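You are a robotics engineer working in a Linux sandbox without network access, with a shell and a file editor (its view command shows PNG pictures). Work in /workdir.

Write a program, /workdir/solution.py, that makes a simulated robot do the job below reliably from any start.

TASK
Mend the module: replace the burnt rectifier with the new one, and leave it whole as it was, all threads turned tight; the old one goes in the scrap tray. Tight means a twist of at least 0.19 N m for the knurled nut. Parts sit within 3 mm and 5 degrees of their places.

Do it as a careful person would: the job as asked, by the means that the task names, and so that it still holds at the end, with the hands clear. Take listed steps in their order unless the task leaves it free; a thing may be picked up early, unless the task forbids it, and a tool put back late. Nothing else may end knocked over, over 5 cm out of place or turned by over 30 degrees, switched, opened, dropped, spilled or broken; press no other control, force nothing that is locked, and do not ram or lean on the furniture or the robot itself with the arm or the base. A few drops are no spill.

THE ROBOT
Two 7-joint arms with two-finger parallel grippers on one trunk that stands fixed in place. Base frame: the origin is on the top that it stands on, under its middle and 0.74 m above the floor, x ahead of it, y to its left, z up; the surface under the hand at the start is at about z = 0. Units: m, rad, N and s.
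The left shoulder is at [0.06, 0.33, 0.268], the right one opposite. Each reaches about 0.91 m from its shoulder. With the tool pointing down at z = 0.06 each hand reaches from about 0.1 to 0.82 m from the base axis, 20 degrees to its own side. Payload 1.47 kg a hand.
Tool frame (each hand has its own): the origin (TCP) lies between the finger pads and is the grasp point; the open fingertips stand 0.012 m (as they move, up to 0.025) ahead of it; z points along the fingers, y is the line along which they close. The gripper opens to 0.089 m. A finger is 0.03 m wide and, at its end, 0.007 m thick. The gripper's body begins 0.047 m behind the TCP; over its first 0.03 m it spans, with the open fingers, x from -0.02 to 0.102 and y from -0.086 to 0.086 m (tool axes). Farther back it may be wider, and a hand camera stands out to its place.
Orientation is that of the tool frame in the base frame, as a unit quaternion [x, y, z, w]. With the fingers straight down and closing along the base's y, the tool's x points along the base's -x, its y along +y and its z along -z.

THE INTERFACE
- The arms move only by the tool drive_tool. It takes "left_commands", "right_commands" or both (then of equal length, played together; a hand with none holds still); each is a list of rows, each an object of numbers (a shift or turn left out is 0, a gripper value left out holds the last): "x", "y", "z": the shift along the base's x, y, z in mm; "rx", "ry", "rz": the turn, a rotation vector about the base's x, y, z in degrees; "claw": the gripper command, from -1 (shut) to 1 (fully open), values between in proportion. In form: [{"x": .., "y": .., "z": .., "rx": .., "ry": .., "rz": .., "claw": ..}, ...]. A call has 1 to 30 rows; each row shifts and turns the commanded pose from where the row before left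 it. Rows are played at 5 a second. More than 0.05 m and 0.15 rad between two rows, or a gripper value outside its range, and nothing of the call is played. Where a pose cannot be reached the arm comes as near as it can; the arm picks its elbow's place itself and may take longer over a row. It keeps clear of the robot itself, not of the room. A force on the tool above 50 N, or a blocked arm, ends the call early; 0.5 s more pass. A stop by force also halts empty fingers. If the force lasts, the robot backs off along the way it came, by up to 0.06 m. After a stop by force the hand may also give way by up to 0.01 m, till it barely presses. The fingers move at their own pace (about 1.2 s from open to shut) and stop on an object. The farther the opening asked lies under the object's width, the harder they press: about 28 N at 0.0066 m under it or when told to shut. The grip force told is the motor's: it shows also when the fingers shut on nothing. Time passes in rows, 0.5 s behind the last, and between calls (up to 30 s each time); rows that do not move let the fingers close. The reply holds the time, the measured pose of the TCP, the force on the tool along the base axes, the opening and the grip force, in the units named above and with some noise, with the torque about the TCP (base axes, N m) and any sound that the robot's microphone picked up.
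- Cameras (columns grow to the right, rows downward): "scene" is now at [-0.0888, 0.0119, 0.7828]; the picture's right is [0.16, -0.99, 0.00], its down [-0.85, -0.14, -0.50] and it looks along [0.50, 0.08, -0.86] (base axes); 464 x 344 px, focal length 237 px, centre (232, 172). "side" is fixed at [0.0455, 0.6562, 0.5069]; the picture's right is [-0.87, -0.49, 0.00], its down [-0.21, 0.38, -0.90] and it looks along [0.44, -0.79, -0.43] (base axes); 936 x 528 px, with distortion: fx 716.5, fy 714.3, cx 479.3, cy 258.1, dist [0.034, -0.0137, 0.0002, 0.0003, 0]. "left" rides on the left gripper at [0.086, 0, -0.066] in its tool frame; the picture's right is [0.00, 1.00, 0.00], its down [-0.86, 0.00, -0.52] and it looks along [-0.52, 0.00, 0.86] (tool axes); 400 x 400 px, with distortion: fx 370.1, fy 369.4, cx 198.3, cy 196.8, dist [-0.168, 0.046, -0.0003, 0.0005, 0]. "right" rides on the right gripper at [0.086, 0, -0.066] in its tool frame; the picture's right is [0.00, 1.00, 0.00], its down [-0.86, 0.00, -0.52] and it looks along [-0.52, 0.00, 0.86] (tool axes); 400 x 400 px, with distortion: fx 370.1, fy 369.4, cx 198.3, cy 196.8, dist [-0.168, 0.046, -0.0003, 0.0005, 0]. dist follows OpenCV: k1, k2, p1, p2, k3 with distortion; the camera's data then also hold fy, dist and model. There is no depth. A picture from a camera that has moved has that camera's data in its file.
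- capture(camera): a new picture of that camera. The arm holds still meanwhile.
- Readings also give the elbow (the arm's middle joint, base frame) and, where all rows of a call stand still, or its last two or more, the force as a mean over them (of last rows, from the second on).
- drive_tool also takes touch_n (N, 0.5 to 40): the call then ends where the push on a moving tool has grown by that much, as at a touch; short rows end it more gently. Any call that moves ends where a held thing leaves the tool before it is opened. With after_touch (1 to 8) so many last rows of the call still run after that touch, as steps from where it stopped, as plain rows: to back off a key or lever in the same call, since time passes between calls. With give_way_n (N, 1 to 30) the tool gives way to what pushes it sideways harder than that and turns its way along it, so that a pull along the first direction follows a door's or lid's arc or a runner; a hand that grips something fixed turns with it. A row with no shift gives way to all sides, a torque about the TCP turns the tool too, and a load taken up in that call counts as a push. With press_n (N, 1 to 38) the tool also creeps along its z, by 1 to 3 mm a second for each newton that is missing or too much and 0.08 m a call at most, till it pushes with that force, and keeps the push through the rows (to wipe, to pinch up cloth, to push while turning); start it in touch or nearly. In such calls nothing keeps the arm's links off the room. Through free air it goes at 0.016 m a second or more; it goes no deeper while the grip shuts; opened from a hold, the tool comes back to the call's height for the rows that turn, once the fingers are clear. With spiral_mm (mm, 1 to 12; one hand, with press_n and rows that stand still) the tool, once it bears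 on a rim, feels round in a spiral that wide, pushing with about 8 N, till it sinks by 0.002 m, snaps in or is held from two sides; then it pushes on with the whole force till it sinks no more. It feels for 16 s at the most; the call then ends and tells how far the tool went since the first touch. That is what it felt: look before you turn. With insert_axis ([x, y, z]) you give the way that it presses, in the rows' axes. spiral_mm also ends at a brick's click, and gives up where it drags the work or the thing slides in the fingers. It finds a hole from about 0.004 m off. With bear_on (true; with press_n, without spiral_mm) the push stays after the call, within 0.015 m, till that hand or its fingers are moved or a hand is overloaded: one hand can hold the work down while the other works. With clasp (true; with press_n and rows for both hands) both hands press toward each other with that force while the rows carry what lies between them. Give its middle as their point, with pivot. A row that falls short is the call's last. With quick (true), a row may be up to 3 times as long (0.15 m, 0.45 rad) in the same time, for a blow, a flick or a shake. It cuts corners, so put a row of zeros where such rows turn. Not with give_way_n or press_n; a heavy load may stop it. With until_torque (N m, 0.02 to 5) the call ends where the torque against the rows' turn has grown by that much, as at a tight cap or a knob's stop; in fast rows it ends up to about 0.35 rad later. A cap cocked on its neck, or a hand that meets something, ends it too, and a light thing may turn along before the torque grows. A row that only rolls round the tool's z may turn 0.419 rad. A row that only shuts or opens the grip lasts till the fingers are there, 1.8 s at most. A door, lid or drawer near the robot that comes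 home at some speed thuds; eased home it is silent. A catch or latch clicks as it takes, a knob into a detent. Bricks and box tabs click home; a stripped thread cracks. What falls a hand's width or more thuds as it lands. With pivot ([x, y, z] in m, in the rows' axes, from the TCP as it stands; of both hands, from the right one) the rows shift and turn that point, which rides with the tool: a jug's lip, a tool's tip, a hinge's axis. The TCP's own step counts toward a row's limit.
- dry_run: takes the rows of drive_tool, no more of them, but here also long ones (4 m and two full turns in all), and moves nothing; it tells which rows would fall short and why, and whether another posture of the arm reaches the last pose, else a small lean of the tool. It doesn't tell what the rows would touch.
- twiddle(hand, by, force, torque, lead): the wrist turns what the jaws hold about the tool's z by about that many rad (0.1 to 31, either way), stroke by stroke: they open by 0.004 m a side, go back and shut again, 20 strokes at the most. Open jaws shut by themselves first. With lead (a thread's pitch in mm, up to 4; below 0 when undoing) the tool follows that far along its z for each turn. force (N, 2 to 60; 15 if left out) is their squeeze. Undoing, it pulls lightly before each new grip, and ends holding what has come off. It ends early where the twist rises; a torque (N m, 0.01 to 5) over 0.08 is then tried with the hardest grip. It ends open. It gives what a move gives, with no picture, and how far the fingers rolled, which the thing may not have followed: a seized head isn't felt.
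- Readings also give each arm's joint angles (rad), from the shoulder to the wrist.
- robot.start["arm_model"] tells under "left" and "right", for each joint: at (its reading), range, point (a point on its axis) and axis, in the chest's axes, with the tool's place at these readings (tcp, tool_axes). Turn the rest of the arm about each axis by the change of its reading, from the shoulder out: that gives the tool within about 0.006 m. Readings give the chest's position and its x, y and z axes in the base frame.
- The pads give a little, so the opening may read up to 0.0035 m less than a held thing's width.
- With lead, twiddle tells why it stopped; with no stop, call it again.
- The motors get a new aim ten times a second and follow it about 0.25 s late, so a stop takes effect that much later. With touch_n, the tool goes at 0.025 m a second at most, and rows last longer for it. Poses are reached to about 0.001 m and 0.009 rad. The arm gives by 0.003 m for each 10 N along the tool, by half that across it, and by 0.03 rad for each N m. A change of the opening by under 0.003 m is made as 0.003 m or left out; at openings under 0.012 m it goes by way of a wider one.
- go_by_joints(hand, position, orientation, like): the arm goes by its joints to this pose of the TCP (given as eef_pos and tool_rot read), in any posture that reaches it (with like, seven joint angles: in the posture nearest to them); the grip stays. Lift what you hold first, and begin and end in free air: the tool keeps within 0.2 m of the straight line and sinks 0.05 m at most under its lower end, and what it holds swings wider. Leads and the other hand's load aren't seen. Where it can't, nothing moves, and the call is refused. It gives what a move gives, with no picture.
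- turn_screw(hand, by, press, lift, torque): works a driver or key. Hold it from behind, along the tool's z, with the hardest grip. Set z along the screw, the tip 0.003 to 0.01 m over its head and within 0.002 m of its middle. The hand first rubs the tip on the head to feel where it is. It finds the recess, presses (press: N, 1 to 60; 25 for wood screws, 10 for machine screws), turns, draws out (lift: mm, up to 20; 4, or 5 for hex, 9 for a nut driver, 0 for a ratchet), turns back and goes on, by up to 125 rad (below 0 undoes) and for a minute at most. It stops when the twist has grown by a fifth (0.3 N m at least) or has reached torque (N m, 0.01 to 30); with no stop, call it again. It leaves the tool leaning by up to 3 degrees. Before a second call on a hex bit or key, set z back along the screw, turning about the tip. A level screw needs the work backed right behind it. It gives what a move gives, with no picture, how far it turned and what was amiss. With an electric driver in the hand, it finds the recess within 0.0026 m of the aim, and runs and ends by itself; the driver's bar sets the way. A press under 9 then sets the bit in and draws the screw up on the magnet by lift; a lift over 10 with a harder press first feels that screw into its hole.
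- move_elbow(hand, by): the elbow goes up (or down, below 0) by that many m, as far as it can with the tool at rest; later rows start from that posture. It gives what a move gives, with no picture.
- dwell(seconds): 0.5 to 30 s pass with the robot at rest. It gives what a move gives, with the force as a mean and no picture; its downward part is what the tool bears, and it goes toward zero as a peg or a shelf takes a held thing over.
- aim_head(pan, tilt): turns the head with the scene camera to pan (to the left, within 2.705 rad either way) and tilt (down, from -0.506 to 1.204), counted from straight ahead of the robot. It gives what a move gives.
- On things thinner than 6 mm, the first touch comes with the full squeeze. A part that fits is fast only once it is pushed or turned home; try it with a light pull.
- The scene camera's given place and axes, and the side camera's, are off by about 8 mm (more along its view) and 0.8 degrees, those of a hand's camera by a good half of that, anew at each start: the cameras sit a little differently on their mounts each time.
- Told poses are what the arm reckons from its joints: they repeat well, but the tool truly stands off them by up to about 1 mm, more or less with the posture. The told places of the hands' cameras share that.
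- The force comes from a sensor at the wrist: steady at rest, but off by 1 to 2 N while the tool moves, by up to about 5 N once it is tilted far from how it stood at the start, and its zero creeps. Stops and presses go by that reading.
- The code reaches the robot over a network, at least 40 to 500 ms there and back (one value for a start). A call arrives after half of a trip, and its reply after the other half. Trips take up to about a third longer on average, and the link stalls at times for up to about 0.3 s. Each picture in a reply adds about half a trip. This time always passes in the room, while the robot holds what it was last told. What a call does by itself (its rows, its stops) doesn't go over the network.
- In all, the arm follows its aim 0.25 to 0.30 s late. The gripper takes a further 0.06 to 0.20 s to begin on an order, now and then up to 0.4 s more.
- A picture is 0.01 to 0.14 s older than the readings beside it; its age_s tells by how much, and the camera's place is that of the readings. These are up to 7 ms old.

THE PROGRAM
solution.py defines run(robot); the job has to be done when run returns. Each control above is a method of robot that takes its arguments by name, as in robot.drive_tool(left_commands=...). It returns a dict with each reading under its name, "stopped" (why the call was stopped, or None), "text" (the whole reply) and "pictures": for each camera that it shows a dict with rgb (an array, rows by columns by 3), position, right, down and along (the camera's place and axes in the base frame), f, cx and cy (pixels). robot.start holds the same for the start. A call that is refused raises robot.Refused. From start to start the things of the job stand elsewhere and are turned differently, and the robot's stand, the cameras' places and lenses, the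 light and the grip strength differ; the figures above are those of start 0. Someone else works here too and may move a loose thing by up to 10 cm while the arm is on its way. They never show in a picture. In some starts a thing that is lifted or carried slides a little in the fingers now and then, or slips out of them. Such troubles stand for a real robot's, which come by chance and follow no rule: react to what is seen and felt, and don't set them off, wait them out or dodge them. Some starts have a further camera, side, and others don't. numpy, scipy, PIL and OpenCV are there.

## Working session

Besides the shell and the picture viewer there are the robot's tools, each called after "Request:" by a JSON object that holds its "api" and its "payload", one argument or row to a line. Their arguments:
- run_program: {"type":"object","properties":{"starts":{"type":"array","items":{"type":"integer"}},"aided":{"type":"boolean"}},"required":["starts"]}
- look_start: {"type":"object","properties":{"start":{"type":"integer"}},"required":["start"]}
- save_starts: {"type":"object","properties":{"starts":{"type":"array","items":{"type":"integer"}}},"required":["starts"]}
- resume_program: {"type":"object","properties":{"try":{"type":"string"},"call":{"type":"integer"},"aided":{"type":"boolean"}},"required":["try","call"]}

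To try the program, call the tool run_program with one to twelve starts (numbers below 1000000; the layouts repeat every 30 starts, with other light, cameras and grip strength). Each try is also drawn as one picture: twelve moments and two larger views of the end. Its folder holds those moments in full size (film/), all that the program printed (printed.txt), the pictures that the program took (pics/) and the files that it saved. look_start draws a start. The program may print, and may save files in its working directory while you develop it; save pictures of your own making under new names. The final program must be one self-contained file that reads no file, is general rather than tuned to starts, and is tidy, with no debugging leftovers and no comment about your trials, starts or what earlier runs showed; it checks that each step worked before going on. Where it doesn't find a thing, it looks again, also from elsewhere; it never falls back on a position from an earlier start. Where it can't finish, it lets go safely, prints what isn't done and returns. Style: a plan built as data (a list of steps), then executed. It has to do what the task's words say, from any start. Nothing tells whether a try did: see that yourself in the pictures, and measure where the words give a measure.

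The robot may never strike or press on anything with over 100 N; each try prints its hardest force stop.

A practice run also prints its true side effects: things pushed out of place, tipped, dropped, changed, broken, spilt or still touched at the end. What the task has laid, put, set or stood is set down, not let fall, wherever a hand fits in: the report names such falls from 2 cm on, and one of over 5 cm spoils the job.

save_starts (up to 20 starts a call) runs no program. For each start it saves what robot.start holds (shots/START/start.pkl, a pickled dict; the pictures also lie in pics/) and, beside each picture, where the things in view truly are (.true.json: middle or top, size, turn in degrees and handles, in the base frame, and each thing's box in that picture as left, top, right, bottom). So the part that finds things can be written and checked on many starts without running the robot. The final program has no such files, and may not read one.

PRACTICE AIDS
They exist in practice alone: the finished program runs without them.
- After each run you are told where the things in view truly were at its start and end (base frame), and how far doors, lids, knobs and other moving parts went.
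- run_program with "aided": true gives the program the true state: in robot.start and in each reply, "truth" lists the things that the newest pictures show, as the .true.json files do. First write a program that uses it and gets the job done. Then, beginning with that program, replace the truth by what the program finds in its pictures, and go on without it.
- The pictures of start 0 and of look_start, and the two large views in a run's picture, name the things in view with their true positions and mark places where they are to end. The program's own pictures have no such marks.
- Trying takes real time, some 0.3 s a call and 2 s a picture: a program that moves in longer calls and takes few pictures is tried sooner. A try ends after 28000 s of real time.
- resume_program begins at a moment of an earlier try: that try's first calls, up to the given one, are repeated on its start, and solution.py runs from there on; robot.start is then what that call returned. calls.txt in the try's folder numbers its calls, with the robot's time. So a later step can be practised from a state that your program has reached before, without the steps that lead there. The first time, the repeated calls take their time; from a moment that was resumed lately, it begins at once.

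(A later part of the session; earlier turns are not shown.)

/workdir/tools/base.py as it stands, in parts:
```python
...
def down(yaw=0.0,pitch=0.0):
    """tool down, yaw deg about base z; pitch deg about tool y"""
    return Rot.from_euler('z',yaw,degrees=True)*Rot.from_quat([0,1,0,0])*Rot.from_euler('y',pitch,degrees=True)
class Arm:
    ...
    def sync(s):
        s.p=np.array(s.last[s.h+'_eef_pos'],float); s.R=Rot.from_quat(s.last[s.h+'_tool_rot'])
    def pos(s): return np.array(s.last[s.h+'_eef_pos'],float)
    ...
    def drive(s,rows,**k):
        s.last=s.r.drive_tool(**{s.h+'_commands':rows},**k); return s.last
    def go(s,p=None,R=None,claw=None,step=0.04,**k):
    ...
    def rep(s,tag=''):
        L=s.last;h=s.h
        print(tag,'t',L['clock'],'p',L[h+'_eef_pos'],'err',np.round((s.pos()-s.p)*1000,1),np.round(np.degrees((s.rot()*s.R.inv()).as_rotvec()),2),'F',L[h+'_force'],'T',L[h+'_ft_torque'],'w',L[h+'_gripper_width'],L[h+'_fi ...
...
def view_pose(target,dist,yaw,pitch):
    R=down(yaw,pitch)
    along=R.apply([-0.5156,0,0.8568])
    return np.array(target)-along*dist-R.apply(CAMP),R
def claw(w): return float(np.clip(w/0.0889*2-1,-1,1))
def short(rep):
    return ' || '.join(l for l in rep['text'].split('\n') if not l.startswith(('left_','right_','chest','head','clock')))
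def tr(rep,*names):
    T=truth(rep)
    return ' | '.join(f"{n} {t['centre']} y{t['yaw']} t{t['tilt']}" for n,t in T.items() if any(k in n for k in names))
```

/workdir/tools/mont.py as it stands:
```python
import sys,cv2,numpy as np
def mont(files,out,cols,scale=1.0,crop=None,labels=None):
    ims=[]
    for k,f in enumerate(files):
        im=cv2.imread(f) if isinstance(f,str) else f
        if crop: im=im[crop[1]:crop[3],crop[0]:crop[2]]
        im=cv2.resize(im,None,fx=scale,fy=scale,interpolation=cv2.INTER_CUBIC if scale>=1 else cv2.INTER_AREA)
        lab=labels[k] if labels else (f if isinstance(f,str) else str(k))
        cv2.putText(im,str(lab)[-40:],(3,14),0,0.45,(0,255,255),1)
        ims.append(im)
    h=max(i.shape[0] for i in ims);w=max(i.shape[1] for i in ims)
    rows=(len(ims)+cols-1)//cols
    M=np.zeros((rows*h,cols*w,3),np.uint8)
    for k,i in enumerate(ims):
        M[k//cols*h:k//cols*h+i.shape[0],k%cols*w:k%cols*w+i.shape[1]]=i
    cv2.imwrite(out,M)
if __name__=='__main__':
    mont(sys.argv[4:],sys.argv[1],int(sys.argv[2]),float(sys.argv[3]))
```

View /workdir/view/a.png

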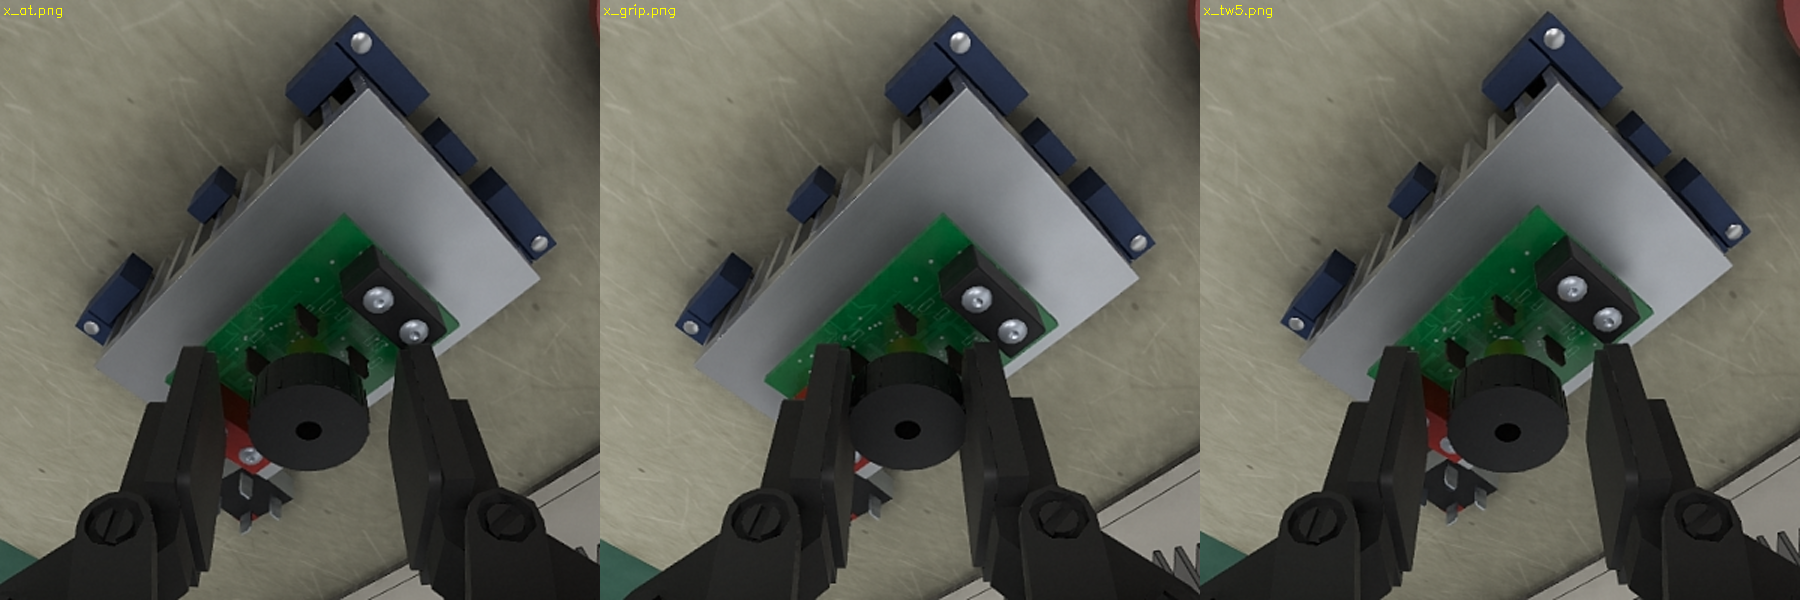

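```bash
cd /workdir; cat >> tools/base.py <<'E'
def mksnap(robot):
    def snap(tag,cam='right',names=('nut','link','rect','heat')):
        c=robot.capture(camera=cam)
        cv2.imwrite(f'x_{tag}.png',c['pictures'][cam]['rgb'][:,:,::-1])
        pickle.dump(c,open(f'x_{tag}.pkl','wb'))
        if 'truth' in c: print('  snap',tag,tr(c,*names))
        return c
    return snap
E
cat tools/base.py > solution.py; cat >> solution.py <<'E'
def run(robot):
    print(robot.start.keys())
    robot.start=robot.dwell(seconds=0.5)
    a=Arm(robot,'right'); snap=mksnap(robot)
    for i in range(12):
        a.last=robot.twiddle(hand='right',by=-6.28,force=30,lead=-0.8); a.sync(); a.rep('tw'); print(short(a.last)); snap(f'tw{i}',names=['nut'])
        if a.last['right_gripper_width']<0.03: break
    print(a.last.keys())
    snap('side1','side')
E
```

```text
(no output)
```

Request:
{"api": "resume_program", "payload": {
  "try": "runs/004_start0",
  "call": 18,
  "aided": true
}}

```text
start 0: the program ran to its end; ended at 239 s after 4 calls; force stops 0; side effects: rs nut is still touched; picture: runs/005_start0/film.png
truly, at the start (base frame, m): new rectifier middle [0.369, -0.113, 0.026], turned -96.0 degrees; link board middle [0.313, -0.02, 0.071], turned -90.0 degrees; knurled nut middle [0.313, -0.02, 0.08], turned -90.0 degrees; burnt rectifier middle [0.313, -0.02, 0.063], turned -90.0 degrees; scrap tray top [0.353, 0.145, 0.019], turned -90.0 degrees; leaflet middle [0.564, -0.02, 0.148], turned -90.0 degrees; scrap tray middle [0.353, 0.145, 0.029], turned -90.0 degrees; heat sink middle [0.313, -0.02, 0.047], turned -90.0 degrees; rework pallet middle [0.393, -0.02, 0.016], turned -90.0 degrees
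truly, at the end (base frame, m): new rectifier middle [0.369, -0.113, 0.026], turned -96.0 degrees; link board middle [0.313, -0.02, 0.071], turned -90.0 degrees; knurled nut middle [0.312, -0.02, 0.09], turned 158.0 degrees; burnt rectifier middle [0.312, -0.02, 0.064], turned -90.0 degrees; scrap tray top [0.353, 0.145, 0.019], turned -90.0 degrees; heat sink middle [0.313, -0.02, 0.047], turned -90.0 degrees; rework pallet middle [0.393, -0.02, 0.016], turned -90.0 degrees; scrap tray middle [0.353, 0.145, 0.029], turned -90.0 degrees; leaflet middle [0.564, -0.02, 0.148], turned -90.0 degrees
dict_keys(['stopped', 'text', 'clock', 'left_eef_pos', 'left_tool_rot', 'left_force', 'left_mean force', 'left_ft_torque', 'left_gripper_width', 'left_finger_force', 'left_joint angles', 'left_elbow', 'right_eef_pos', 'right_tool_rot', 'right_force', 'right_mean force', 'right_ft_torque', 'right_gripper_width', 'right_finger_force', 'right_joint angles', 'right_elbow', 'chest position', 'chest axes', 'head pan, tilt', 'fingers rolled', 'strokes', 'truth', 'pictures', 'arm_model'])
tw t 238.3 p [0.3118, -0.0201, 0.1145] err [0. 0. 0.] [0. 0. 0.] F [0.4, 0.2, -0.5] T [-0.04, 0.05, 0.0] w 0.026 27.6 q [0.543, -0.065, 0.347, 2.47, 0.03, 0.726, -2.69] pics []
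fingers rolled: -4.363 || strokes: 2 || stopped: it has come off its thread and is still held
  snap tw0 knurled nut [0.312, -0.02, 0.09] y158.0 t1
dict_keys(['stopped', 'text', 'clock', 'left_eef_pos', 'left_tool_rot', 'left_force', 'left_ft_torque', 'left_gripper_width', 'left_finger_force', 'left_joint angles', 'left_elbow', 'right_eef_pos', 'right_tool_rot', 'right_force', 'right_ft_torque', 'right_gripper_width', 'right_finger_force', 'right_joint angles', 'right_elbow', 'chest position', 'chest axes', 'head pan, tilt', 'fingers rolled', 'strokes', 'truth', 'pictures'])
  snap side1 new rectifier [0.369, -0.113, 0.026] y-96.0 t0 | link board [0.313, -0.02, 0.071] y-90.0 t0 | knurled nut [0.312, -0.02, 0.09] y158.0 t1 | burnt rectifier [0.312, -0.02, 0.064] y-90.0 t0 | heat sink [0.313, -0.02, 0.047] y-90.0 t0
```

```bash
cd /workdir; cat tools/base.py > solution.py; cat >> solution.py <<'E'
def run(robot):
    robot.start=robot.dwell(seconds=0.5)
    a=Arm(robot,'right'); snap=mksnap(robot)
    mx,my=0.3128,-0.02
    snap('nut_off')
    a.go(a.p+[0,0,0.03],step=0.01); a.rep('lift'); snap('nut_up'); snap('nut_side','side')
    a.go([0.22,-0.12,0.13],down(-45)); a.go([0.22,-0.12,0.06]); snap('nut_park')
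    a.go([0.22,-0.12,0.045],touch_n=3,step=0.002); a.rep('touch'); snap('nut_down')
    a.go(claw=claw(0.045)); a.go([0.22,-0.12,0.13]); snap('nut_left')
    def views(tag,t,d):
        for k,(yaw,pitch) in enumerate([(0,-20),(0,31),(-45,0),(-90,-20),(-90,0)]):
            p,R=view_pose(t,d,yaw,pitch); a.go(p,R,claw=1); snap(f'{tag}{k}',names=['link','burnt'])
    views('board',[mx,my,0.066],0.15)
    a.go([mx,my,0.13],down(-90),claw=claw(0.056))
    a.go([mx,my,0.0835],touch_n=5); a.rep('atboard'); snap('b_at')
    a.go(claw=-1); a.rep('grip'); snap('b_grip')
    for k in range(4):
        a.go(a.p+[0,0,0.005],step=0.0025); a.rep('up')
    snap('b_up'); a.go([mx,my,0.13]); a.go([0.27,-0.17,0.13]); a.go([0.27,-0.17,0.045]); snap('b_park')
    a.go([0.27,-0.17,0.025],touch_n=3,step=0.002); a.rep('touch'); snap('b_down')
    a.go(claw=claw(0.06)); a.go([0.27,-0.17,0.08]); snap('b_left'); a.go([0.27,-0.17,0.13])
    views('burnt',[mx,my,0.06],0.145)
    a.go([mx,my,0.13],down(-90),claw=claw(0.044))
    a.go([mx,my,0.081],touch_n=5); a.rep('atrect'); snap('r_at')
    a.go(claw=-1); a.rep('grip'); snap('r_grip')
    for k in range(7):
        a.go(a.p+[0,0,0.005],step=0.0025); a.rep('up')
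    snap('r_up'); a.go([mx,my,0.13]); a.go([0.353,0.145,0.13]); a.go([0.353,0.145,0.06]); snap('r_park')
    a.go([0.353,0.145,0.04],touch_n=3,step=0.002); a.rep('touch'); snap('r_down')
    a.go(claw=claw(0.042)); a.go([0.353,0.145,0.13]); snap('r_left')
    views('bare',[mx,my,0.06],0.145)
E
```

```text
(no output)
```

Request:
{"api": "resume_program", "payload": {
  "try": "runs/005_start0",
  "call": 20,
  "aided": true
}}

```text
start 0: the program ran to its end; ended at 334 s after 85 calls; force stops 0; side effects: none; picture: runs/006_start0/film.png
truly, at the start (base frame, m): new rectifier middle [0.369, -0.113, 0.026], turned -96.0 degrees; link board middle [0.313, -0.02, 0.071], turned -90.0 degrees; knurled nut middle [0.313, -0.02, 0.08], turned -90.0 degrees; burnt rectifier middle [0.313, -0.02, 0.063], turned -90.0 degrees; scrap tray top [0.353, 0.145, 0.019], turned -90.0 degrees; leaflet middle [0.564, -0.02, 0.148], turned -90.0 degrees; scrap tray middle [0.353, 0.145, 0.029], turned -90.0 degrees; heat sink middle [0.313, -0.02, 0.047], turned -90.0 degrees; rework pallet middle [0.393, -0.02, 0.016], turned -90.0 degrees
truly, at the end (base frame, m): new rectifier middle [0.369, -0.113, 0.026], turned -96.0 degrees; link board middle [0.27, -0.165, 0.022], turned -90.0 degrees; knurled nut middle [0.221, -0.12, 0.029], turned 79.0 degrees; burnt rectifier middle [0.354, 0.145, 0.03], turned -90.0 degrees; scrap tray top [0.353, 0.145, 0.019], turned -90.0 degrees; heat sink middle [0.313, -0.02, 0.047], turned -90.0 degrees; rework pallet middle [0.393, -0.02, 0.016], turned -90.0 degrees; scrap tray middle [0.353, 0.145, 0.029], turned -90.0 degrees; leaflet middle [0.564, -0.02, 0.148], turned -90.0 degrees
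.1 q [0.571, -0.021, 0.318, 2.473, 0.005, 0.686, -0.688] pics []
up t 309.0 p [0.313, -0.0196, 0.1053] err [ 0.2  0.4 -0.7] [-0.16 -0.16  0.16] F [0.6, -0.1, -0.1] T [0.0, 0.09, -0.01] w 0.0284 27.4 q [0.571, -0.033, 0.318, 2.468, 0.01, 0.703, -0.693] pics []
up t 310.3 p [0.3134, -0.0192, 0.1107] err [ 0.6  0.8 -0.3] [ 0.   -0.16  0.16] F [0.4, 0.1, -0.3] T [-0.02, 0.05, 0.0] w 0.0284 28.2 q [0.571, -0.045, 0.318, 2.463, 0.016, 0.719, -0.696] pics []
up t 311.6 p [0.3134, -0.0194, 0.1155] err [ 0.6  0.6 -0.5] [ 0.   -0.16  0.16] F [0.0, 0.0, -0.6] T [0.0, 0.0, -0.01] w 0.0284 27.7 q [0.571, -0.058, 0.316, 2.457, 0.021, 0.737, -0.702] pics []
  snap r_up new rectifier [0.369, -0.113, 0.026] y-96.0 t0 | link board [0.27, -0.165, 0.022] y-90.0 t0 | knurled nut [0.221, -0.12, 0.029] y79.0 t0 | burnt rectifier [0.314, -0.02, 0.099] y-90.0 t0 | heat sink [0.313, -0.02, 0.047] y-90.0 t0
  snap r_park new rectifier [0.369, -0.113, 0.026] y-96.0 t0 | link board [0.27, -0.165, 0.022] y-90.0 t0 | knurled nut [0.221, -0.12, 0.029] y79.0 t0 | burnt rectifier [0.353, 0.145, 0.044] y-90.0 t0 | heat sink [0.313, -0.02, 0.047] y-90.0 t0
STOP stopped in row 10 (right hand): the force on the tool changed by as much as was asked; the commanded pose now lies on the row's line, as far along as the tool got
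touch t 318.4 p [0.3539, 0.146, 0.0458] err [0. 0. 0.] [0. 0. 0.] F [0.5, 0.2, 0.3] T [-0.01, 0.02, 0.0] w 0.0284 28.0 q [0.73, 0.564, 0.318, 1.857, -0.243, 0.761, -0.394] pics []
  snap r_down new rectifier [0.369, -0.113, 0.026] y-96.0 t0 | link board [0.27, -0.165, 0.022] y-90.0 t0 | knurled nut [0.221, -0.12, 0.029] y79.0 t0 | burnt rectifier [0.354, 0.145, 0.03] y-90.0 t0 | heat sink [0.313, -0.02, 0.047] y-90.0 t0
  snap r_left new rectifier [0.369, -0.113, 0.026] y-96.0 t0 | link board [0.27, -0.165, 0.022] y-90.0 t0 | knurled nut [0.221, -0.12, 0.029] y79.0 t0 | burnt rectifier [0.354, 0.145, 0.03] y-90.0 t0 | heat sink [0.313, -0.02, 0.047] y-90.0 t0
  snap bare0 link board [0.27, -0.165, 0.022] y-90.0 t0 | burnt rectifier [0.354, 0.145, 0.03] y-90.0 t0
  snap bare1 link board [0.27, -0.165, 0.022] y-90.0 t0 | burnt rectifier [0.354, 0.145, 0.03] y-90.0 t0
  snap bare2 link board [0.27, -0.165, 0.022] y-90.0 t0 | burnt rectifier [0.354, 0.145, 0.03] y-90.0 t0
  snap bare3 link board [0.27, -0.165, 0.022] y-90.0 t0 | burnt rectifier [0.354, 0.145, 0.03] y-90.0 t0
  snap bare4 link board [0.27, -0.165, 0.022] y-90.0 t0 | burnt rectifier [0.354, 0.145, 0.03] y-90.0 t0
```

```bash
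cd /workdir/runs/006_start0; grep -v snap printed.txt | sed 's/ q \[.*//' | cut -c1-200 | head -24; grep "snap b_\|snap nut" printed.txt | sed 's/new rect[^|]*|//; s/| heat.*//' | cut -c1-220; python3 ../../tools/mont.py ../../view/a.png 4 1.2 x_nut_up.png x_nut_left.png x_board1.png x_board4.png x_b_grip.png x_b_up.png x_burnt1.png x_burnt3.png x_r_grip.png x_r_up.png x_bare1.png x_bare3.png
```

```text
lift t 241.2 p [0.3119, -0.02, 0.1445] err [ 0.1  0.3 -0. ] [0. 0. 0.] F [0.2, -0.3, -0.5] T [0.04, 0.02, 0.0] w 0.026 28.1
STOP stopped in row 6 (right hand): the force on the tool changed by as much as was asked; the commanded pose now lies on the row's line, as far along as the tool got
touch t 247.7 p [0.2206, -0.1199, 0.0529] err [0. 0. 0.] [0. 0. 0.] F [0.1, -0.1, 0.2] T [0.0, 0.03, 0.0] w 0.0252 28.0
atboard t 265.5 p [0.3124, -0.0195, 0.0842] err [-0.4  0.5  0.7] [-0.24 -0.08 -0.  ] F [0.4, 0.2, 0.4] T [-0.03, 0.05, 0.0] w 0.056 0.0
grip t 267.8 p [0.3123, -0.0197, 0.0841] err [-0.5  0.3  0.6] [-0.24 -0.08 -0.  ] F [0.4, 0.0, 0.4] T [-0.01, 0.05, 0.0] w 0.042 27.1
up t 269.3 p [0.3126, -0.0197, 0.0886] err [-0.2  0.3  0.1] [-0.24 -0.08 -0.  ] F [0.5, -0.1, -0.4] T [0.01, 0.07, 0.0] w 0.042 27.0
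up t 270.6 p [0.3123, -0.0202, 0.0946] err [-0.5 -0.2  1.1] [-0.24 -0.08 -0.  ] F [0.4, 0.1, -0.1] T [-0.02, 0.05, 0.0] w 0.042 27.0
up t 271.9 p [0.3124, -0.0199, 0.0996] err [-0.4  0.1  1.1] [-0.24 -0.08 -0.16] F [0.1, -0.3, -0.3] T [0.03, 0.01, 0.0] w 0.042 27.2
up t 273.3 p [0.3133, -0.02, 0.1046] err [0.5 0.  1.1] [-0.24 -0.08 -0.  ] F [0.1, -0.3, -0.5] T [0.04, 0.01, 0.0] w 0.042 27.3
STOP stopped in row 5 (right hand): the held thing left the tool; the commanded pose is now the measured one
touch t 279.5 p [0.2732, -0.1684, 0.0415] err [0. 0. 0.] [0. 0. 0.] F [0.3, -0.6, 1.0] T [0.03, 0.08, 0.0] w 0.0 18.4
atrect t 300.4 p [0.3132, -0.019, 0.0795] err [ 0.4  1.  -1.5] [-0.16 -0.16  0.16] F [0.1, -0.7, 0.1] T [0.09, 0.01, 0.0] w 0.0436 0.0
grip t 302.1 p [0.3132, -0.0191, 0.0801] err [ 0.4  0.9 -0.9] [-0.16 -0.16  0.16] F [-0.6, -0.3, 0.2] T [0.02, -0.04, 0.0] w 0.0284 28.1
up t 303.7 p [0.3133, -0.0197, 0.0853] err [ 0.5  0.3 -0.7] [ 0.   -0.16  0.16] F [-0.1, -0.2, -0.2] T [0.03, -0.02, -0.01] w 0.0284 27.2
up t 305.0 p [0.3134, -0.0194, 0.0902] err [ 0.6  0.6 -0.8] [ 0.   -0.16  0.16] F [0.2, -0.3, -0.3] T [0.04, 0.04, 0.0] w 0.0284 28.2
up t 306.3 p [0.3134, -0.0194, 0.0948] err [ 0.6  0.6 -1.2] [-0.16 -0.16  0.16] F [0.1, 0.0, -0.2] T [-0.01, 0.01, 0.0] w 0.0284 28.0
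up t 307.7 p [0.3133, -0.0195, 0.1001] err [ 0.5  0.5 -0.9] [ 0.   -0.16  0.16] F [0.0, 0.1, -0.1] T [-0.01, 0.01, 0.0] w 0.0284 28.1
up t 309.0 p [0.313, -0.0196, 0.1053] err [ 0.2  0.4 -0.7] [-0.16 -0.16  0.16] F [0.6, -0.1, -0.1] T [0.0, 0.09, -0.01] w 0.0284 27.4
up t 310.3 p [0.3134, -0.0192, 0.1107] err [ 0.6  0.8 -0.3] [ 0.   -0.16  0.16] F [0.4, 0.1, -0.3] T [-0.02, 0.05, 0.0] w 0.0284 28.2
up t 311.6 p [0.3134, -0.0194, 0.1155] err [ 0.6  0.6 -0.5] [ 0.   -0.16  0.16] F [0.0, 0.0, -0.6] T [0.0, 0.0, -0.01] w 0.0284 27.7
STOP stopped in row 10 (right hand): the force on the tool changed by as much as was asked; the commanded pose now lies on the row's line, as far along as the tool got
touch t 318.4 p [0.3539, 0.146, 0.0458] err [0. 0. 0.] [0. 0. 0.] F [0.5, 0.2, 0.3] T [-0.01, 0.02, 0.0] w 0.0284 28.0
  snap nut_off  link board [0.313, -0.02, 0.071] y-90.0 t0 | knurled nut [0.312, -0.02, 0.09] y158.0 t1 | burnt rectifier [0.312, -0.02, 0.064] y-90.0 t0 
  snap nut_up  link board [0.313, -0.02, 0.071] y-90.0 t0 | knurled nut [0.312, -0.02, 0.12] y158.0 t1 | burnt rectifier [0.312, -0.02, 0.064] y-90.0 t0 
  snap nut_side  link board [0.313, -0.02, 0.071] y-90.0 t0 | knurled nut [0.312, -0.02, 0.12] y158.0 t1 | burnt rectifier [0.312, -0.02, 0.064] y-90.0 t0 
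  snap nut_park  link board [0.313, -0.02, 0.071] y-90.0 t0 | knurled nut [0.219, -0.12, 0.036] y79.0 t1 | burnt rectifier [0.312, -0.02, 0.064] y-90.0 t0 
  snap nut_down  link board [0.313, -0.02, 0.071] y-90.0 t0 | knurled nut [0.22, -0.12, 0.029] y79.0 t0 | burnt rectifier [0.312, -0.02, 0.064] y-90.0 t0 
  snap nut_left  link board [0.313, -0.02, 0.071] y-90.0 t0 | knurled nut [0.221, -0.12, 0.029] y79.0 t0 | burnt rectifier [0.312, -0.02, 0.064] y-90.0 t0 
  snap b_at  link board [0.313, -0.02, 0.071] y-90.0 t0 | knurled nut [0.221, -0.12, 0.029] y79.0 t0 | burnt rectifier [0.312, -0.02, 0.064] y-90.0 t0 
  snap b_grip  link board [0.312, -0.02, 0.071] y-90.0 t0 | knurled nut [0.221, -0.12, 0.029] y79.0 t0 | burnt rectifier [0.312, -0.02, 0.064] y-90.0 t0 
  snap b_up  link board [0.313, -0.021, 0.092] y-90.0 t0 | knurled nut [0.221, -0.12, 0.029] y79.0 t0 | burnt rectifier [0.312, -0.02, 0.064] y-90.0 t0 
  snap b_park  link board [0.269, -0.17, 0.033] y-90.0 t0 | knurled nut [0.221, -0.12, 0.029] y79.0 t0 | burnt rectifier [0.312, -0.02, 0.064] y-90.0 t0 
  snap b_down  link board [0.292, -0.164, 0.022] y-89.0 t0 | knurled nut [0.221, -0.12, 0.029] y79.0 t0 | burnt rectifier [0.312, -0.02, 0.064] y-90.0 t0 
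  snap b_left  link board [0.27, -0.165, 0.022] y-90.0 t0 | knurled nut [0.221, -0.12, 0.029] y79.0 t0 | burnt rectifier [0.312, -0.02, 0.064] y-90.0 t0 
```

View /workdir/view/a.png

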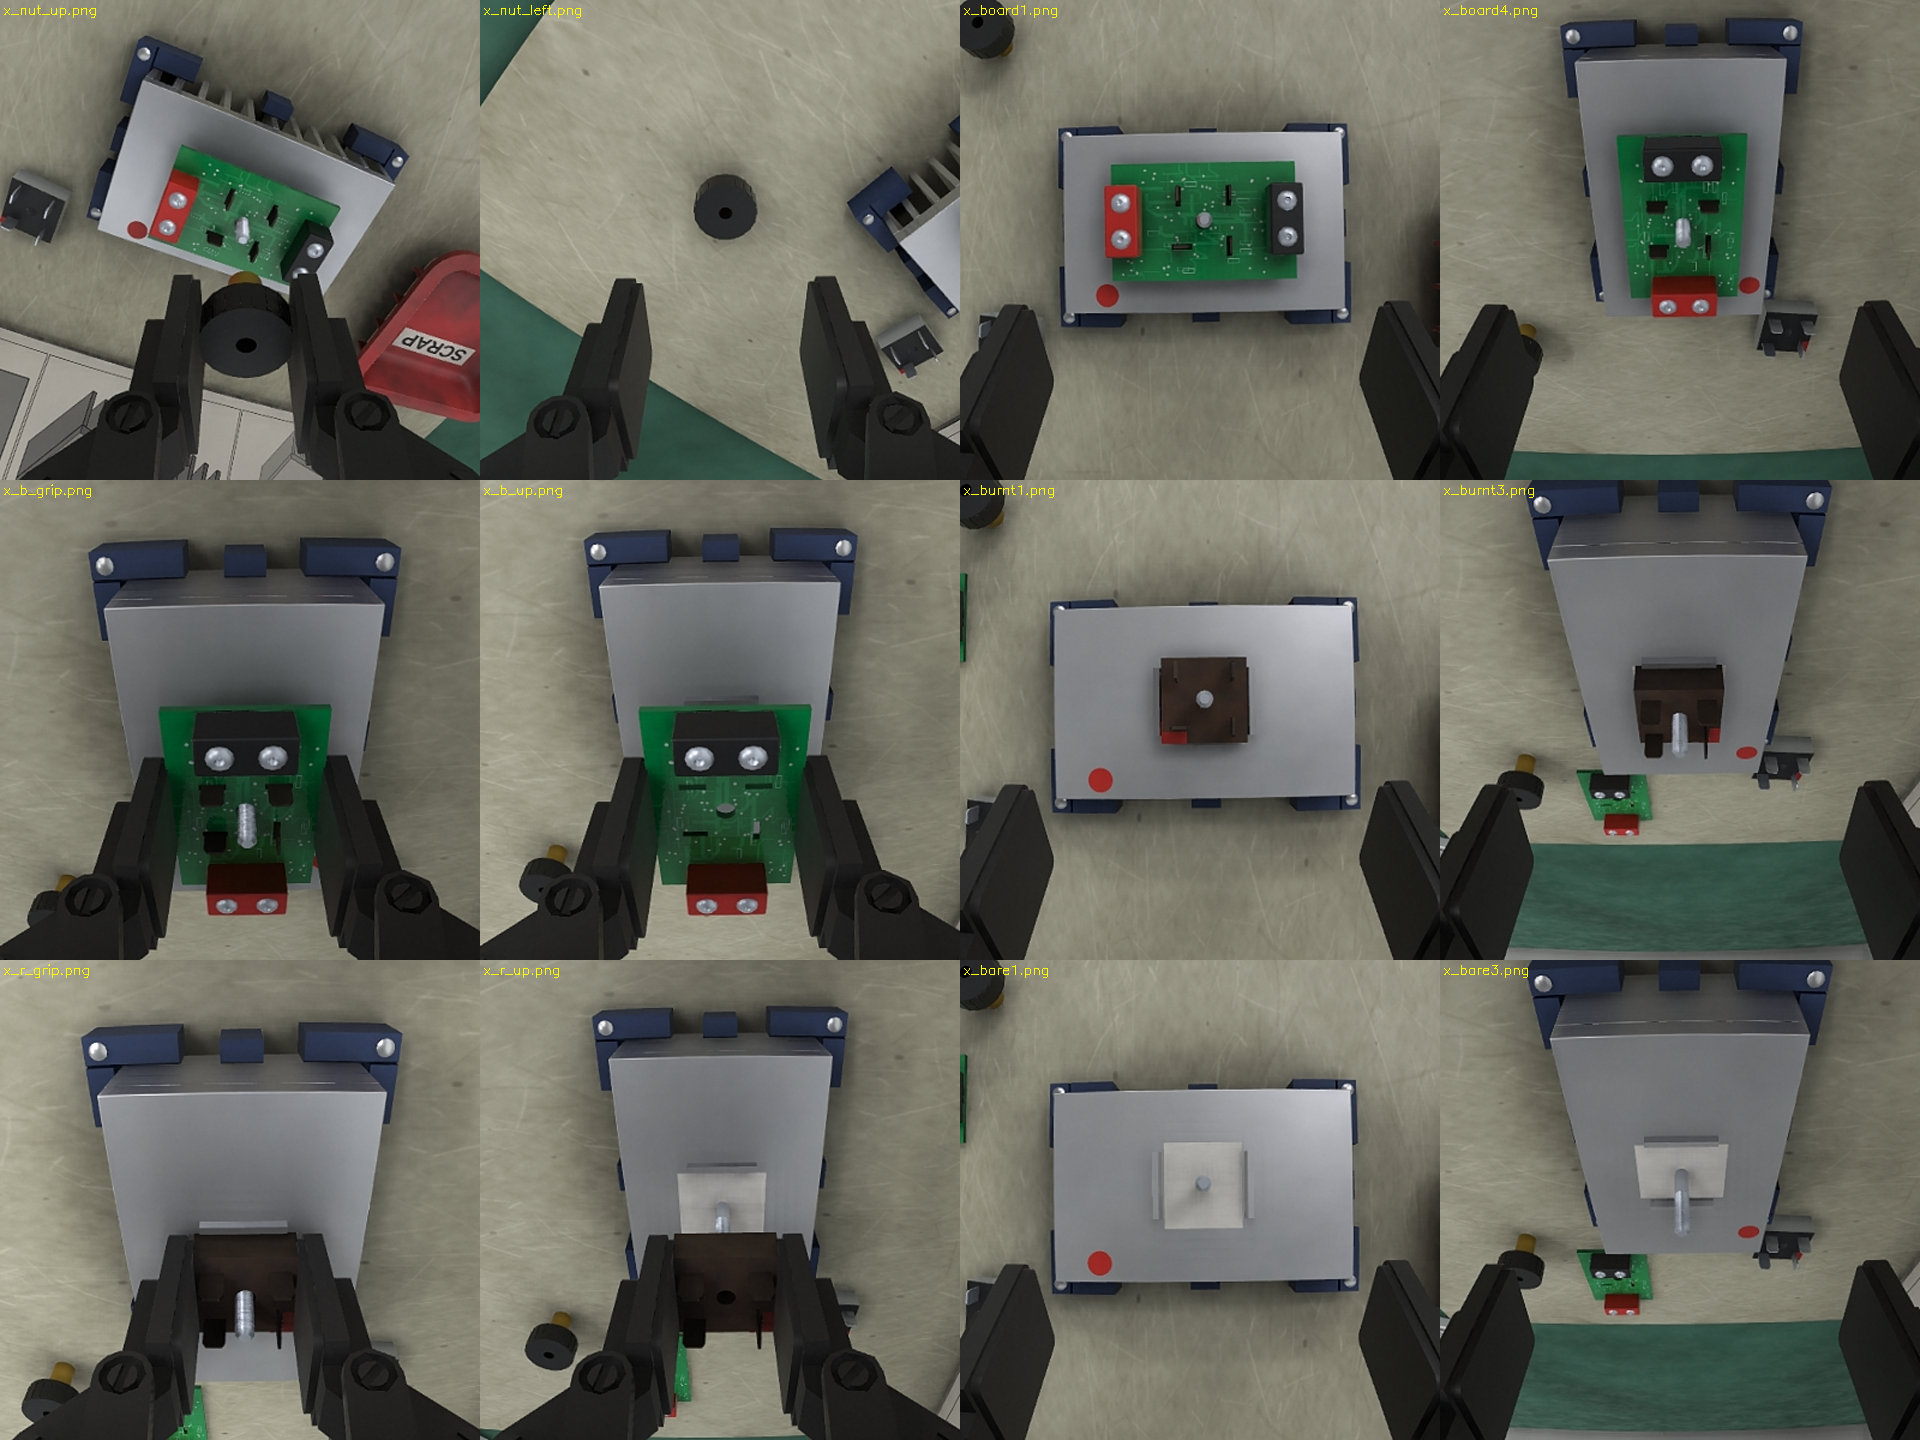

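```bash
cd /workdir/runs/006_start0; python3 ../../tools/mont.py ../../view/a.png 4 1.1 x_b_park.png x_b_down.png x_b_left.png x_r_left.png; python3 -c "
import pickle
for t in ['b_up','b_park','b_down','b_left']:
    c=pickle.load(open(f'x_{t}.pkl','rb')); print(t,c['pictures']['right']['position'],[ (x['centre'],x['foot_top_z'],x['tilt']) for x in c['truth'] if x['name']=='link board'])
"; sed -n 48,62p calls.txt
```

```text
b_up [0.3137 0.0663 0.1707] [([0.313, -0.021, 0.092], [0.084, 0.099], 0)]
b_park [ 0.2695 -0.0834  0.1116] [([0.269, -0.17, 0.033], [0.025, 0.04], 0)]
b_down [ 0.273  -0.0819  0.1079] [([0.292, -0.164, 0.022], [0.015, 0.029], 0)]
b_left [ 0.2691 -0.0838  0.1461] [([0.27, -0.165, 0.022], [0.015, 0.029], 0)]
48 267.9 s capture
49 269.3 s drive_tool
50 270.6 s drive_tool
51 271.9 s drive_tool
52 273.3 s drive_tool
53 273.4 s capture
54 274.4 s drive_tool
55 276.0 s drive_tool
56 277.3 s drive_tool
57 277.4 s capture
58 279.5 s drive_tool
59 279.7 s capture
60 281.9 s drive_tool
61 282.8 s drive_tool
62 283.0 s capture
```

View /workdir/view/a.png

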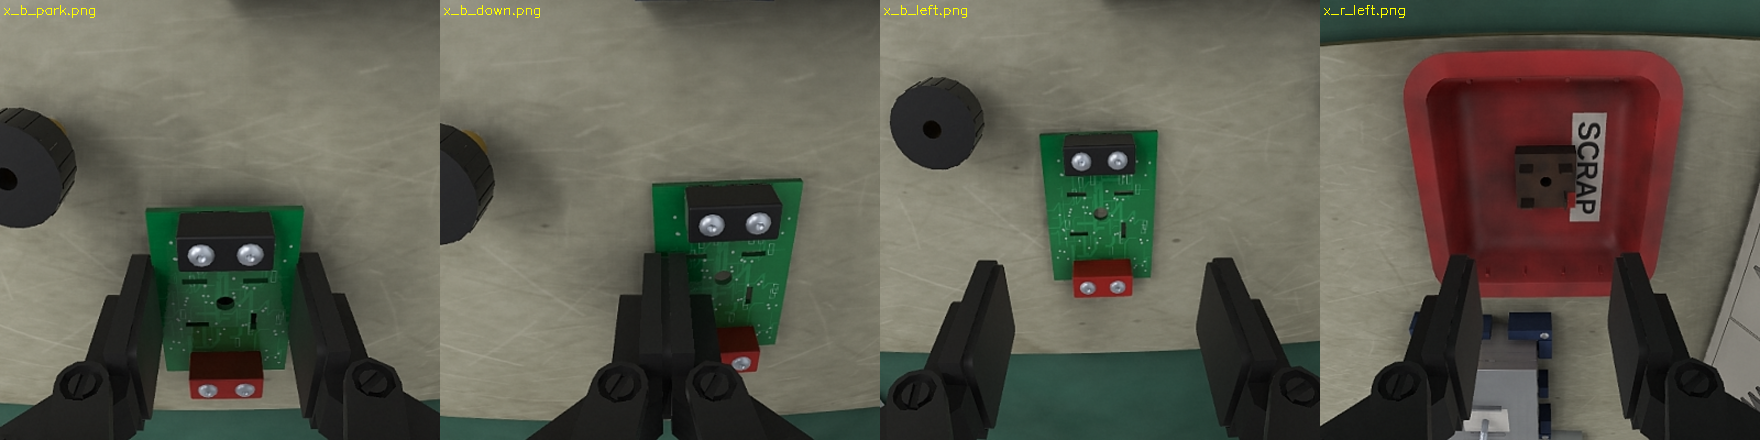

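```bash
cd /workdir; cat >> tools/base.py <<'E'
def settle(a,tol=0.00025,n=4):
    goal=a.p.copy()
    for i in range(n):
        e=goal-a.pos()
        if np.linalg.norm(e)<tol: break
        a.go(a.p+e); print('   settle',np.round(e*1000,1),'->',np.round((goal-a.pos())*1000,1))
def rep2(a,tag):
    L=a.last;h=a.h
    print(tag,'t',L['clock'],'p',L[h+'_eef_pos'],'F',L[h+'_force'],'T',L[h+'_ft_torque'],'w',L[h+'_gripper_width'],L[h+'_finger_force'],short(L))
E
cat tools/base.py > solution.py; cat >> solution.py <<'E'
def run(robot):
    robot.start=robot.dwell(seconds=0.5)
    a=Arm(robot,'right'); snap=mksnap(robot)
    mx,my=0.3128,-0.02
    for k,(yaw,pitch) in enumerate([(0,-20),(0,31),(-45,0),(-90,-20),(-90,0)]):
        p,R=view_pose([0.369,-0.113,0.026],0.17 if k<2 else 0.19,yaw,pitch); a.go(p,R,claw=1); snap(f'new{k}',names=['new'])
    a.go([0.369,-0.113,0.12],down(-96),claw=claw(0.042))
    a.go([0.369,-0.113,0.06]); a.go([0.369,-0.113,0.043],touch_n=5); settle(a); snap('n_at',names=['new'])
    a.go(claw=-1); rep2(a,'grip'); snap('n_grip',names=['new'])
    a.go([0.369,-0.113,0.12]); a.go([mx,my,0.12],down(-90)); settle(a); snap('n_over',names=['new'])
    a.go(a.p-[0,0,0.009]); snap('n_over2',names=['new'])
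    a.go(a.p-[0,0,0.036],touch_n=4,step=0.002); rep2(a,'ins'); snap('n_in',names=['new'])
    a.drive([{}]*3,press_n=8); rep2(a,'press'); a.sync()
    a.go(claw=claw(0.042)); a.go([mx,my,0.13]); snap('n_left',names=['new'])
    a.go([0.27,-0.165,0.13],down(0),claw=claw(0.08)); a.go([0.27,-0.165,0.06]);a.go([0.27,-0.165,0.039],touch_n=5); snap('b_at',names=['link'])
    a.go(claw=-1); rep2(a,'grip'); snap('b_grip',names=['link'])
    a.go([0.27,-0.165,0.12]); a.go([mx,my,0.12]); settle(a); snap('b_over',names=['link','new'])
    a.go(a.p-[0,0,0.012]); snap('b_over2',names=['link'])
    a.go(a.p-[0,0,0.026],touch_n=4,step=0.002); rep2(a,'ins'); snap('b_in',names=['link','new'])
    a.drive([{}]*3,press_n=8); rep2(a,'press'); a.sync()
    a.go(claw=claw(0.08)); a.go([mx,my,0.13]); snap('b_left',names=['link','new'])
    a.go([0.221,-0.12,0.13],down(-45),claw=claw(0.042)); a.go([0.221,-0.12,0.054]); settle(a); snap('k_at',names=['nut'])
    a.go(claw=-1); rep2(a,'grip'); snap('k_grip',names=['nut'])
    a.go([0.221,-0.12,0.135]); a.go([mx,my,0.135]); settle(a); snap('k_over',names=['nut'])
    a.go(a.p-[0,0,0.012]); snap('k_over2',names=['nut'])
    a.go(a.p-[0,0,0.02],touch_n=3,step=0.002); rep2(a,'ins'); snap('k_in',names=['nut'])
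    for i in range(4):
        a.last=robot.twiddle(hand='right',by=12.6,force=20,lead=0.8,torque=0.3); a.sync(); rep2(a,'tw'); print(a.last['stopped']); snap(f'tw{i}',names=['nut'])
        if a.last['stopped']: break
    a.go(a.p+[0,0,0.05])
    snap('end')
E
```

```text
(no output)
```

Request:
{"api": "resume_program", "payload": {
  "try": "runs/006_start0",
  "call": 105,
  "aided": true
}}

```text
start 0: the program ran to its end; ended at 595 s after 85 calls; force stops 0; side effects: none; picture: runs/007_start0/film.png
truly, at the start (base frame, m): new rectifier middle [0.369, -0.113, 0.026], turned -96.0 degrees; link board middle [0.313, -0.02, 0.071], turned -90.0 degrees; knurled nut middle [0.313, -0.02, 0.08], turned -90.0 degrees; burnt rectifier middle [0.313, -0.02, 0.063], turned -90.0 degrees; scrap tray top [0.353, 0.145, 0.019], turned -90.0 degrees; leaflet middle [0.564, -0.02, 0.148], turned -90.0 degrees; scrap tray middle [0.353, 0.145, 0.029], turned -90.0 degrees; heat sink middle [0.313, -0.02, 0.047], turned -90.0 degrees; rework pallet middle [0.393, -0.02, 0.016], turned -90.0 degrees
truly, at the end (base frame, m): new rectifier middle [0.313, -0.02, 0.063], turned -89.0 degrees; link board middle [0.313, -0.02, 0.071], turned -89.0 degrees; knurled nut middle [0.313, -0.02, 0.08], turned -178.0 degrees; burnt rectifier middle [0.35, 0.144, 0.03], turned -90.0 degrees; scrap tray top [0.353, 0.145, 0.019], turned -90.0 degrees; heat sink middle [0.313, -0.02, 0.047], turned -89.0 degrees; rework pallet middle [0.393, -0.02, 0.016], turned -90.0 degrees; scrap tray middle [0.353, 0.145, 0.029], turned -90.0 degrees; leaflet middle [0.564, -0.02, 0.148], turned -90.0 degrees
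 0.01, -0.02] w 0.066 27.6 right joints allow a turn about the tool's z of: [5.236, -0.698]
  snap b_left new rectifier [0.314, -0.02, 0.064] y-90.0 t0 | link board [0.314, -0.02, 0.071] y-89.0 t0
   settle [0.5 1.2 5.7] -> [ 0.1  0.  -0.4]
   settle [ 0.1  0.  -0.4] -> [ 0.1  0.  -0.2]
  snap k_at knurled nut [0.221, -0.119, 0.029] y90.0 t0
grip t 399.7 p [0.2209, -0.1201, 0.0542] F [0.2, -0.4, 0.0] T [0.05, 0.04, 0.0] w 0.026 27.8 right joints allow a turn about the tool's z of: [5.061, -2.443]
  snap k_grip knurled nut [0.221, -0.12, 0.029] y90.0 t0
   settle [-0.1  1.3  5.6] -> [ 0.8 -0.5  0.2]
   settle [ 0.8 -0.5  0.2] -> [-0.7  0.1 -0.8]
   settle [-0.7  0.1 -0.8] -> [0.9 0.6 0.8]
   settle [0.9 0.6 0.8] -> [-0.2 -0.7 -0.4]
  snap k_over knurled nut [0.313, -0.019, 0.11] y90.0 t0
  snap k_over2 knurled nut [0.313, -0.019, 0.097] y90.0 t0
STOP stopped in row 5 (right hand): the force on the tool changed by as much as was asked; the commanded pose now lies on the row's line, as far along as the tool got
ins t 409.7 p [0.3134, -0.0197, 0.1175] F [0.1, -0.2, 0.1] T [-0.05, 0.0, 0.0] w 0.026 28.0 right joints allow a turn about the tool's z of: [4.538, -1.571] || stopped in row 5 (right hand): the force on the tool changed by as much as was asked; the commanded pose now lies on the row's line, as far along as the tool got
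  snap k_in knurled nut [0.313, -0.019, 0.092] y90.0 t0
tw t 452.0 p [0.3129, -0.021, 0.1163] F [0.2, 0.0, 0.1] T [0.01, 0.03, -0.01] w 0.0388 0.0 fingers rolled: 12.601 || strokes: 5
None
  snap tw0 knurled nut [0.313, -0.02, 0.084] y88.0 t0
tw t 503.6 p [0.3123, -0.0198, 0.1155] F [0.4, 0.0, 0.1] T [0.0, 0.05, -0.01] w 0.0388 0.0 fingers rolled: 12.601 || strokes: 5
None
  snap tw1 knurled nut [0.313, -0.02, 0.082] y87.0 t0
tw t 555.4 p [0.3122, -0.0196, 0.113] F [0.3, 0.1, 0.0] T [-0.01, 0.05, 0.0] w 0.0388 0.0 fingers rolled: 12.601 || strokes: 5
None
  snap tw2 knurled nut [0.313, -0.02, 0.08] y87.0 t0
tw t 593.5 p [0.3124, -0.0198, 0.112] F [0.1, 0.3, 0.0] T [-0.05, 0.02, -0.01] w 0.0392 0.1 fingers rolled: 4.835 || strokes: 5 || stopped: the twist at the wrist rose to the torque asked for
the twist at the wrist rose to the torque asked for
  snap tw3 knurled nut [0.313, -0.02, 0.08] y-178.0 t0
  snap end new rectifier [0.313, -0.02, 0.063] y-89.0 t0 | link board [0.313, -0.02, 0.071] y-89.0 t0 | knurled nut [0.313, -0.02, 0.08] y-178.0 t0 | burnt rectifier [0.35, 0.144, 0.03] y-90.0 t0 | heat sink [0.313, -0.02, 0.047] y-89.0 t0
```

```bash
cd /workdir/runs/007_start0; head -48 printed.txt | sed 's/right joints allow[^|]*//; s/; the commanded.*//' | cut -c1-190 | grep -v "snap new"; python3 ../../tools/mont.py ../../view/a.png 4 1.2 x_new1.png x_new3.png x_n_over.png x_n_over2.png x_b_over.png x_b_over2.png x_k_over2.png x_tw3.png
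```

```text
   settle [-0.6  1.  -0.2] -> [-0.7  0.1 -0.6]
   settle [-0.7  0.1 -0.6] -> [0.9 0.4 0.6]
   settle [0.9 0.4 0.6] -> [-0.5  0.2 -0.4]
   settle [-0.5  0.2 -0.4] -> [-0.2 -0.9 -0.4]
  snap n_at new rectifier [0.369, -0.113, 0.026] y-96.0 t0
grip t 354.9 p [0.3692, -0.1122, 0.0435] F [-0.1, -0.5, 0.9] T [0.11, 0.05, -0.01] w 0.0288 27.9 
  snap n_grip new rectifier [0.369, -0.113, 0.026] y-97.0 t0
   settle [-1.   1.7 -0.9] -> [-0.3  0.   0.9]
   settle [-0.3  0.   0.9] -> [ 0.6 -0.2 -0.7]
   settle [ 0.6 -0.2 -0.7] -> [0.6 0.  0.8]
   settle [0.6 0.  0.8] -> [-0.5  0.  -0.3]
  snap n_over new rectifier [0.313, -0.021, 0.102] y-90.0 t0
  snap n_over2 new rectifier [0.313, -0.02, 0.094] y-90.0 t0
STOP stopped in row 5 (right hand): the force on the tool changed by as much as was asked
ins t 366.3 p [0.3129, -0.0194, 0.1061] F [0.6, 0.0, 0.0] T [-0.01, 0.08, -0.01] w 0.0288 27.8 || stopped in row 5 (right hand): the force on the tool changed by as much as was asked
  snap n_in new rectifier [0.313, -0.02, 0.088] y-90.0 t0
press t 367.9 p [0.3134, -0.0198, 0.0973] F [0.2, -0.9, 0.1] T [0.12, 0.03, 0.0] w 0.0288 28.1 
  snap n_left new rectifier [0.312, -0.02, 0.064] y-91.0 t0
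  snap b_at link board [0.27, -0.17, 0.022] y-90.0 t0
grip t 378.4 p [0.2692, -0.1655, 0.0388] F [0.4, -0.4, 0.3] T [0.05, 0.08, 0.0] w 0.066 27.6 
  snap b_grip link board [0.27, -0.165, 0.022] y-90.0 t0
   settle [ 0.6 -0.3  0.3] -> [-0.5  0.3  0.5]
   settle [-0.5  0.3  0.5] -> [ 0.4 -0.6 -0.3]
   settle [ 0.4 -0.6 -0.3] -> [ 0.3  0.3 -0.2]
   settle [ 0.3  0.3 -0.2] -> [ 0.3  0.2 -0.3]
  snap b_over new rectifier [0.312, -0.02, 0.064] y-91.0 t0 | link board [0.313, -0.02, 0.104] y-90.0 t0
  snap b_over2 link board [0.314, -0.021, 0.091] y-90.0 t0
STOP stopped in row 6 (right hand): the force on the tool changed by as much as was asked
ins t 388.4 p [0.3129, -0.0198, 0.1015] F [-0.1, 0.0, -0.5] T [-0.01, -0.02, -0.01] w 0.066 27.6 || stopped in row 6 (right hand): the force on the tool changed by as much as was asked
  snap b_in new rectifier [0.313, -0.02, 0.064] y-91.0 t0 | link board [0.314, -0.02, 0.085] y-90.0 t0
press t 390.0 p [0.3135, -0.0193, 0.0974] F [-3.2, -4.2, 11.1] T [-0.08, 0.01, -0.02] w 0.066 27.6 
  snap b_left new rectifier [0.314, -0.02, 0.064] y-90.0 t0 | link board [0.314, -0.02, 0.071] y-89.0 t0
   settle [0.5 1.2 5.7] -> [ 0.1  0.  -0.4]
   settle [ 0.1  0.  -0.4] -> [ 0.1  0.  -0.2]
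  snap k_at knurled nut [0.221, -0.119, 0.029] y90.0 t0
grip t 399.7 p [0.2209, -0.1201, 0.0542] F [0.2, -0.4, 0.0] T [0.05, 0.04, 0.0] w 0.026 27.8 
  snap k_grip knurled nut [0.221, -0.12, 0.029] y90.0 t0
   settle [-0.1  1.3  5.6] -> [ 0.8 -0.5  0.2]
   settle [ 0.8 -0.5  0.2] -> [-0.7  0.1 -0.8]
   settle [-0.7  0.1 -0.8] -> [0.9 0.6 0.8]
   settle [0.9 0.6 0.8] -> [-0.2 -0.7 -0.4]
  snap k_over knurled nut [0.313, -0.019, 0.11] y90.0 t0
  snap k_over2 knurled nut [0.313, -0.019, 0.097] y90.0 t0
```

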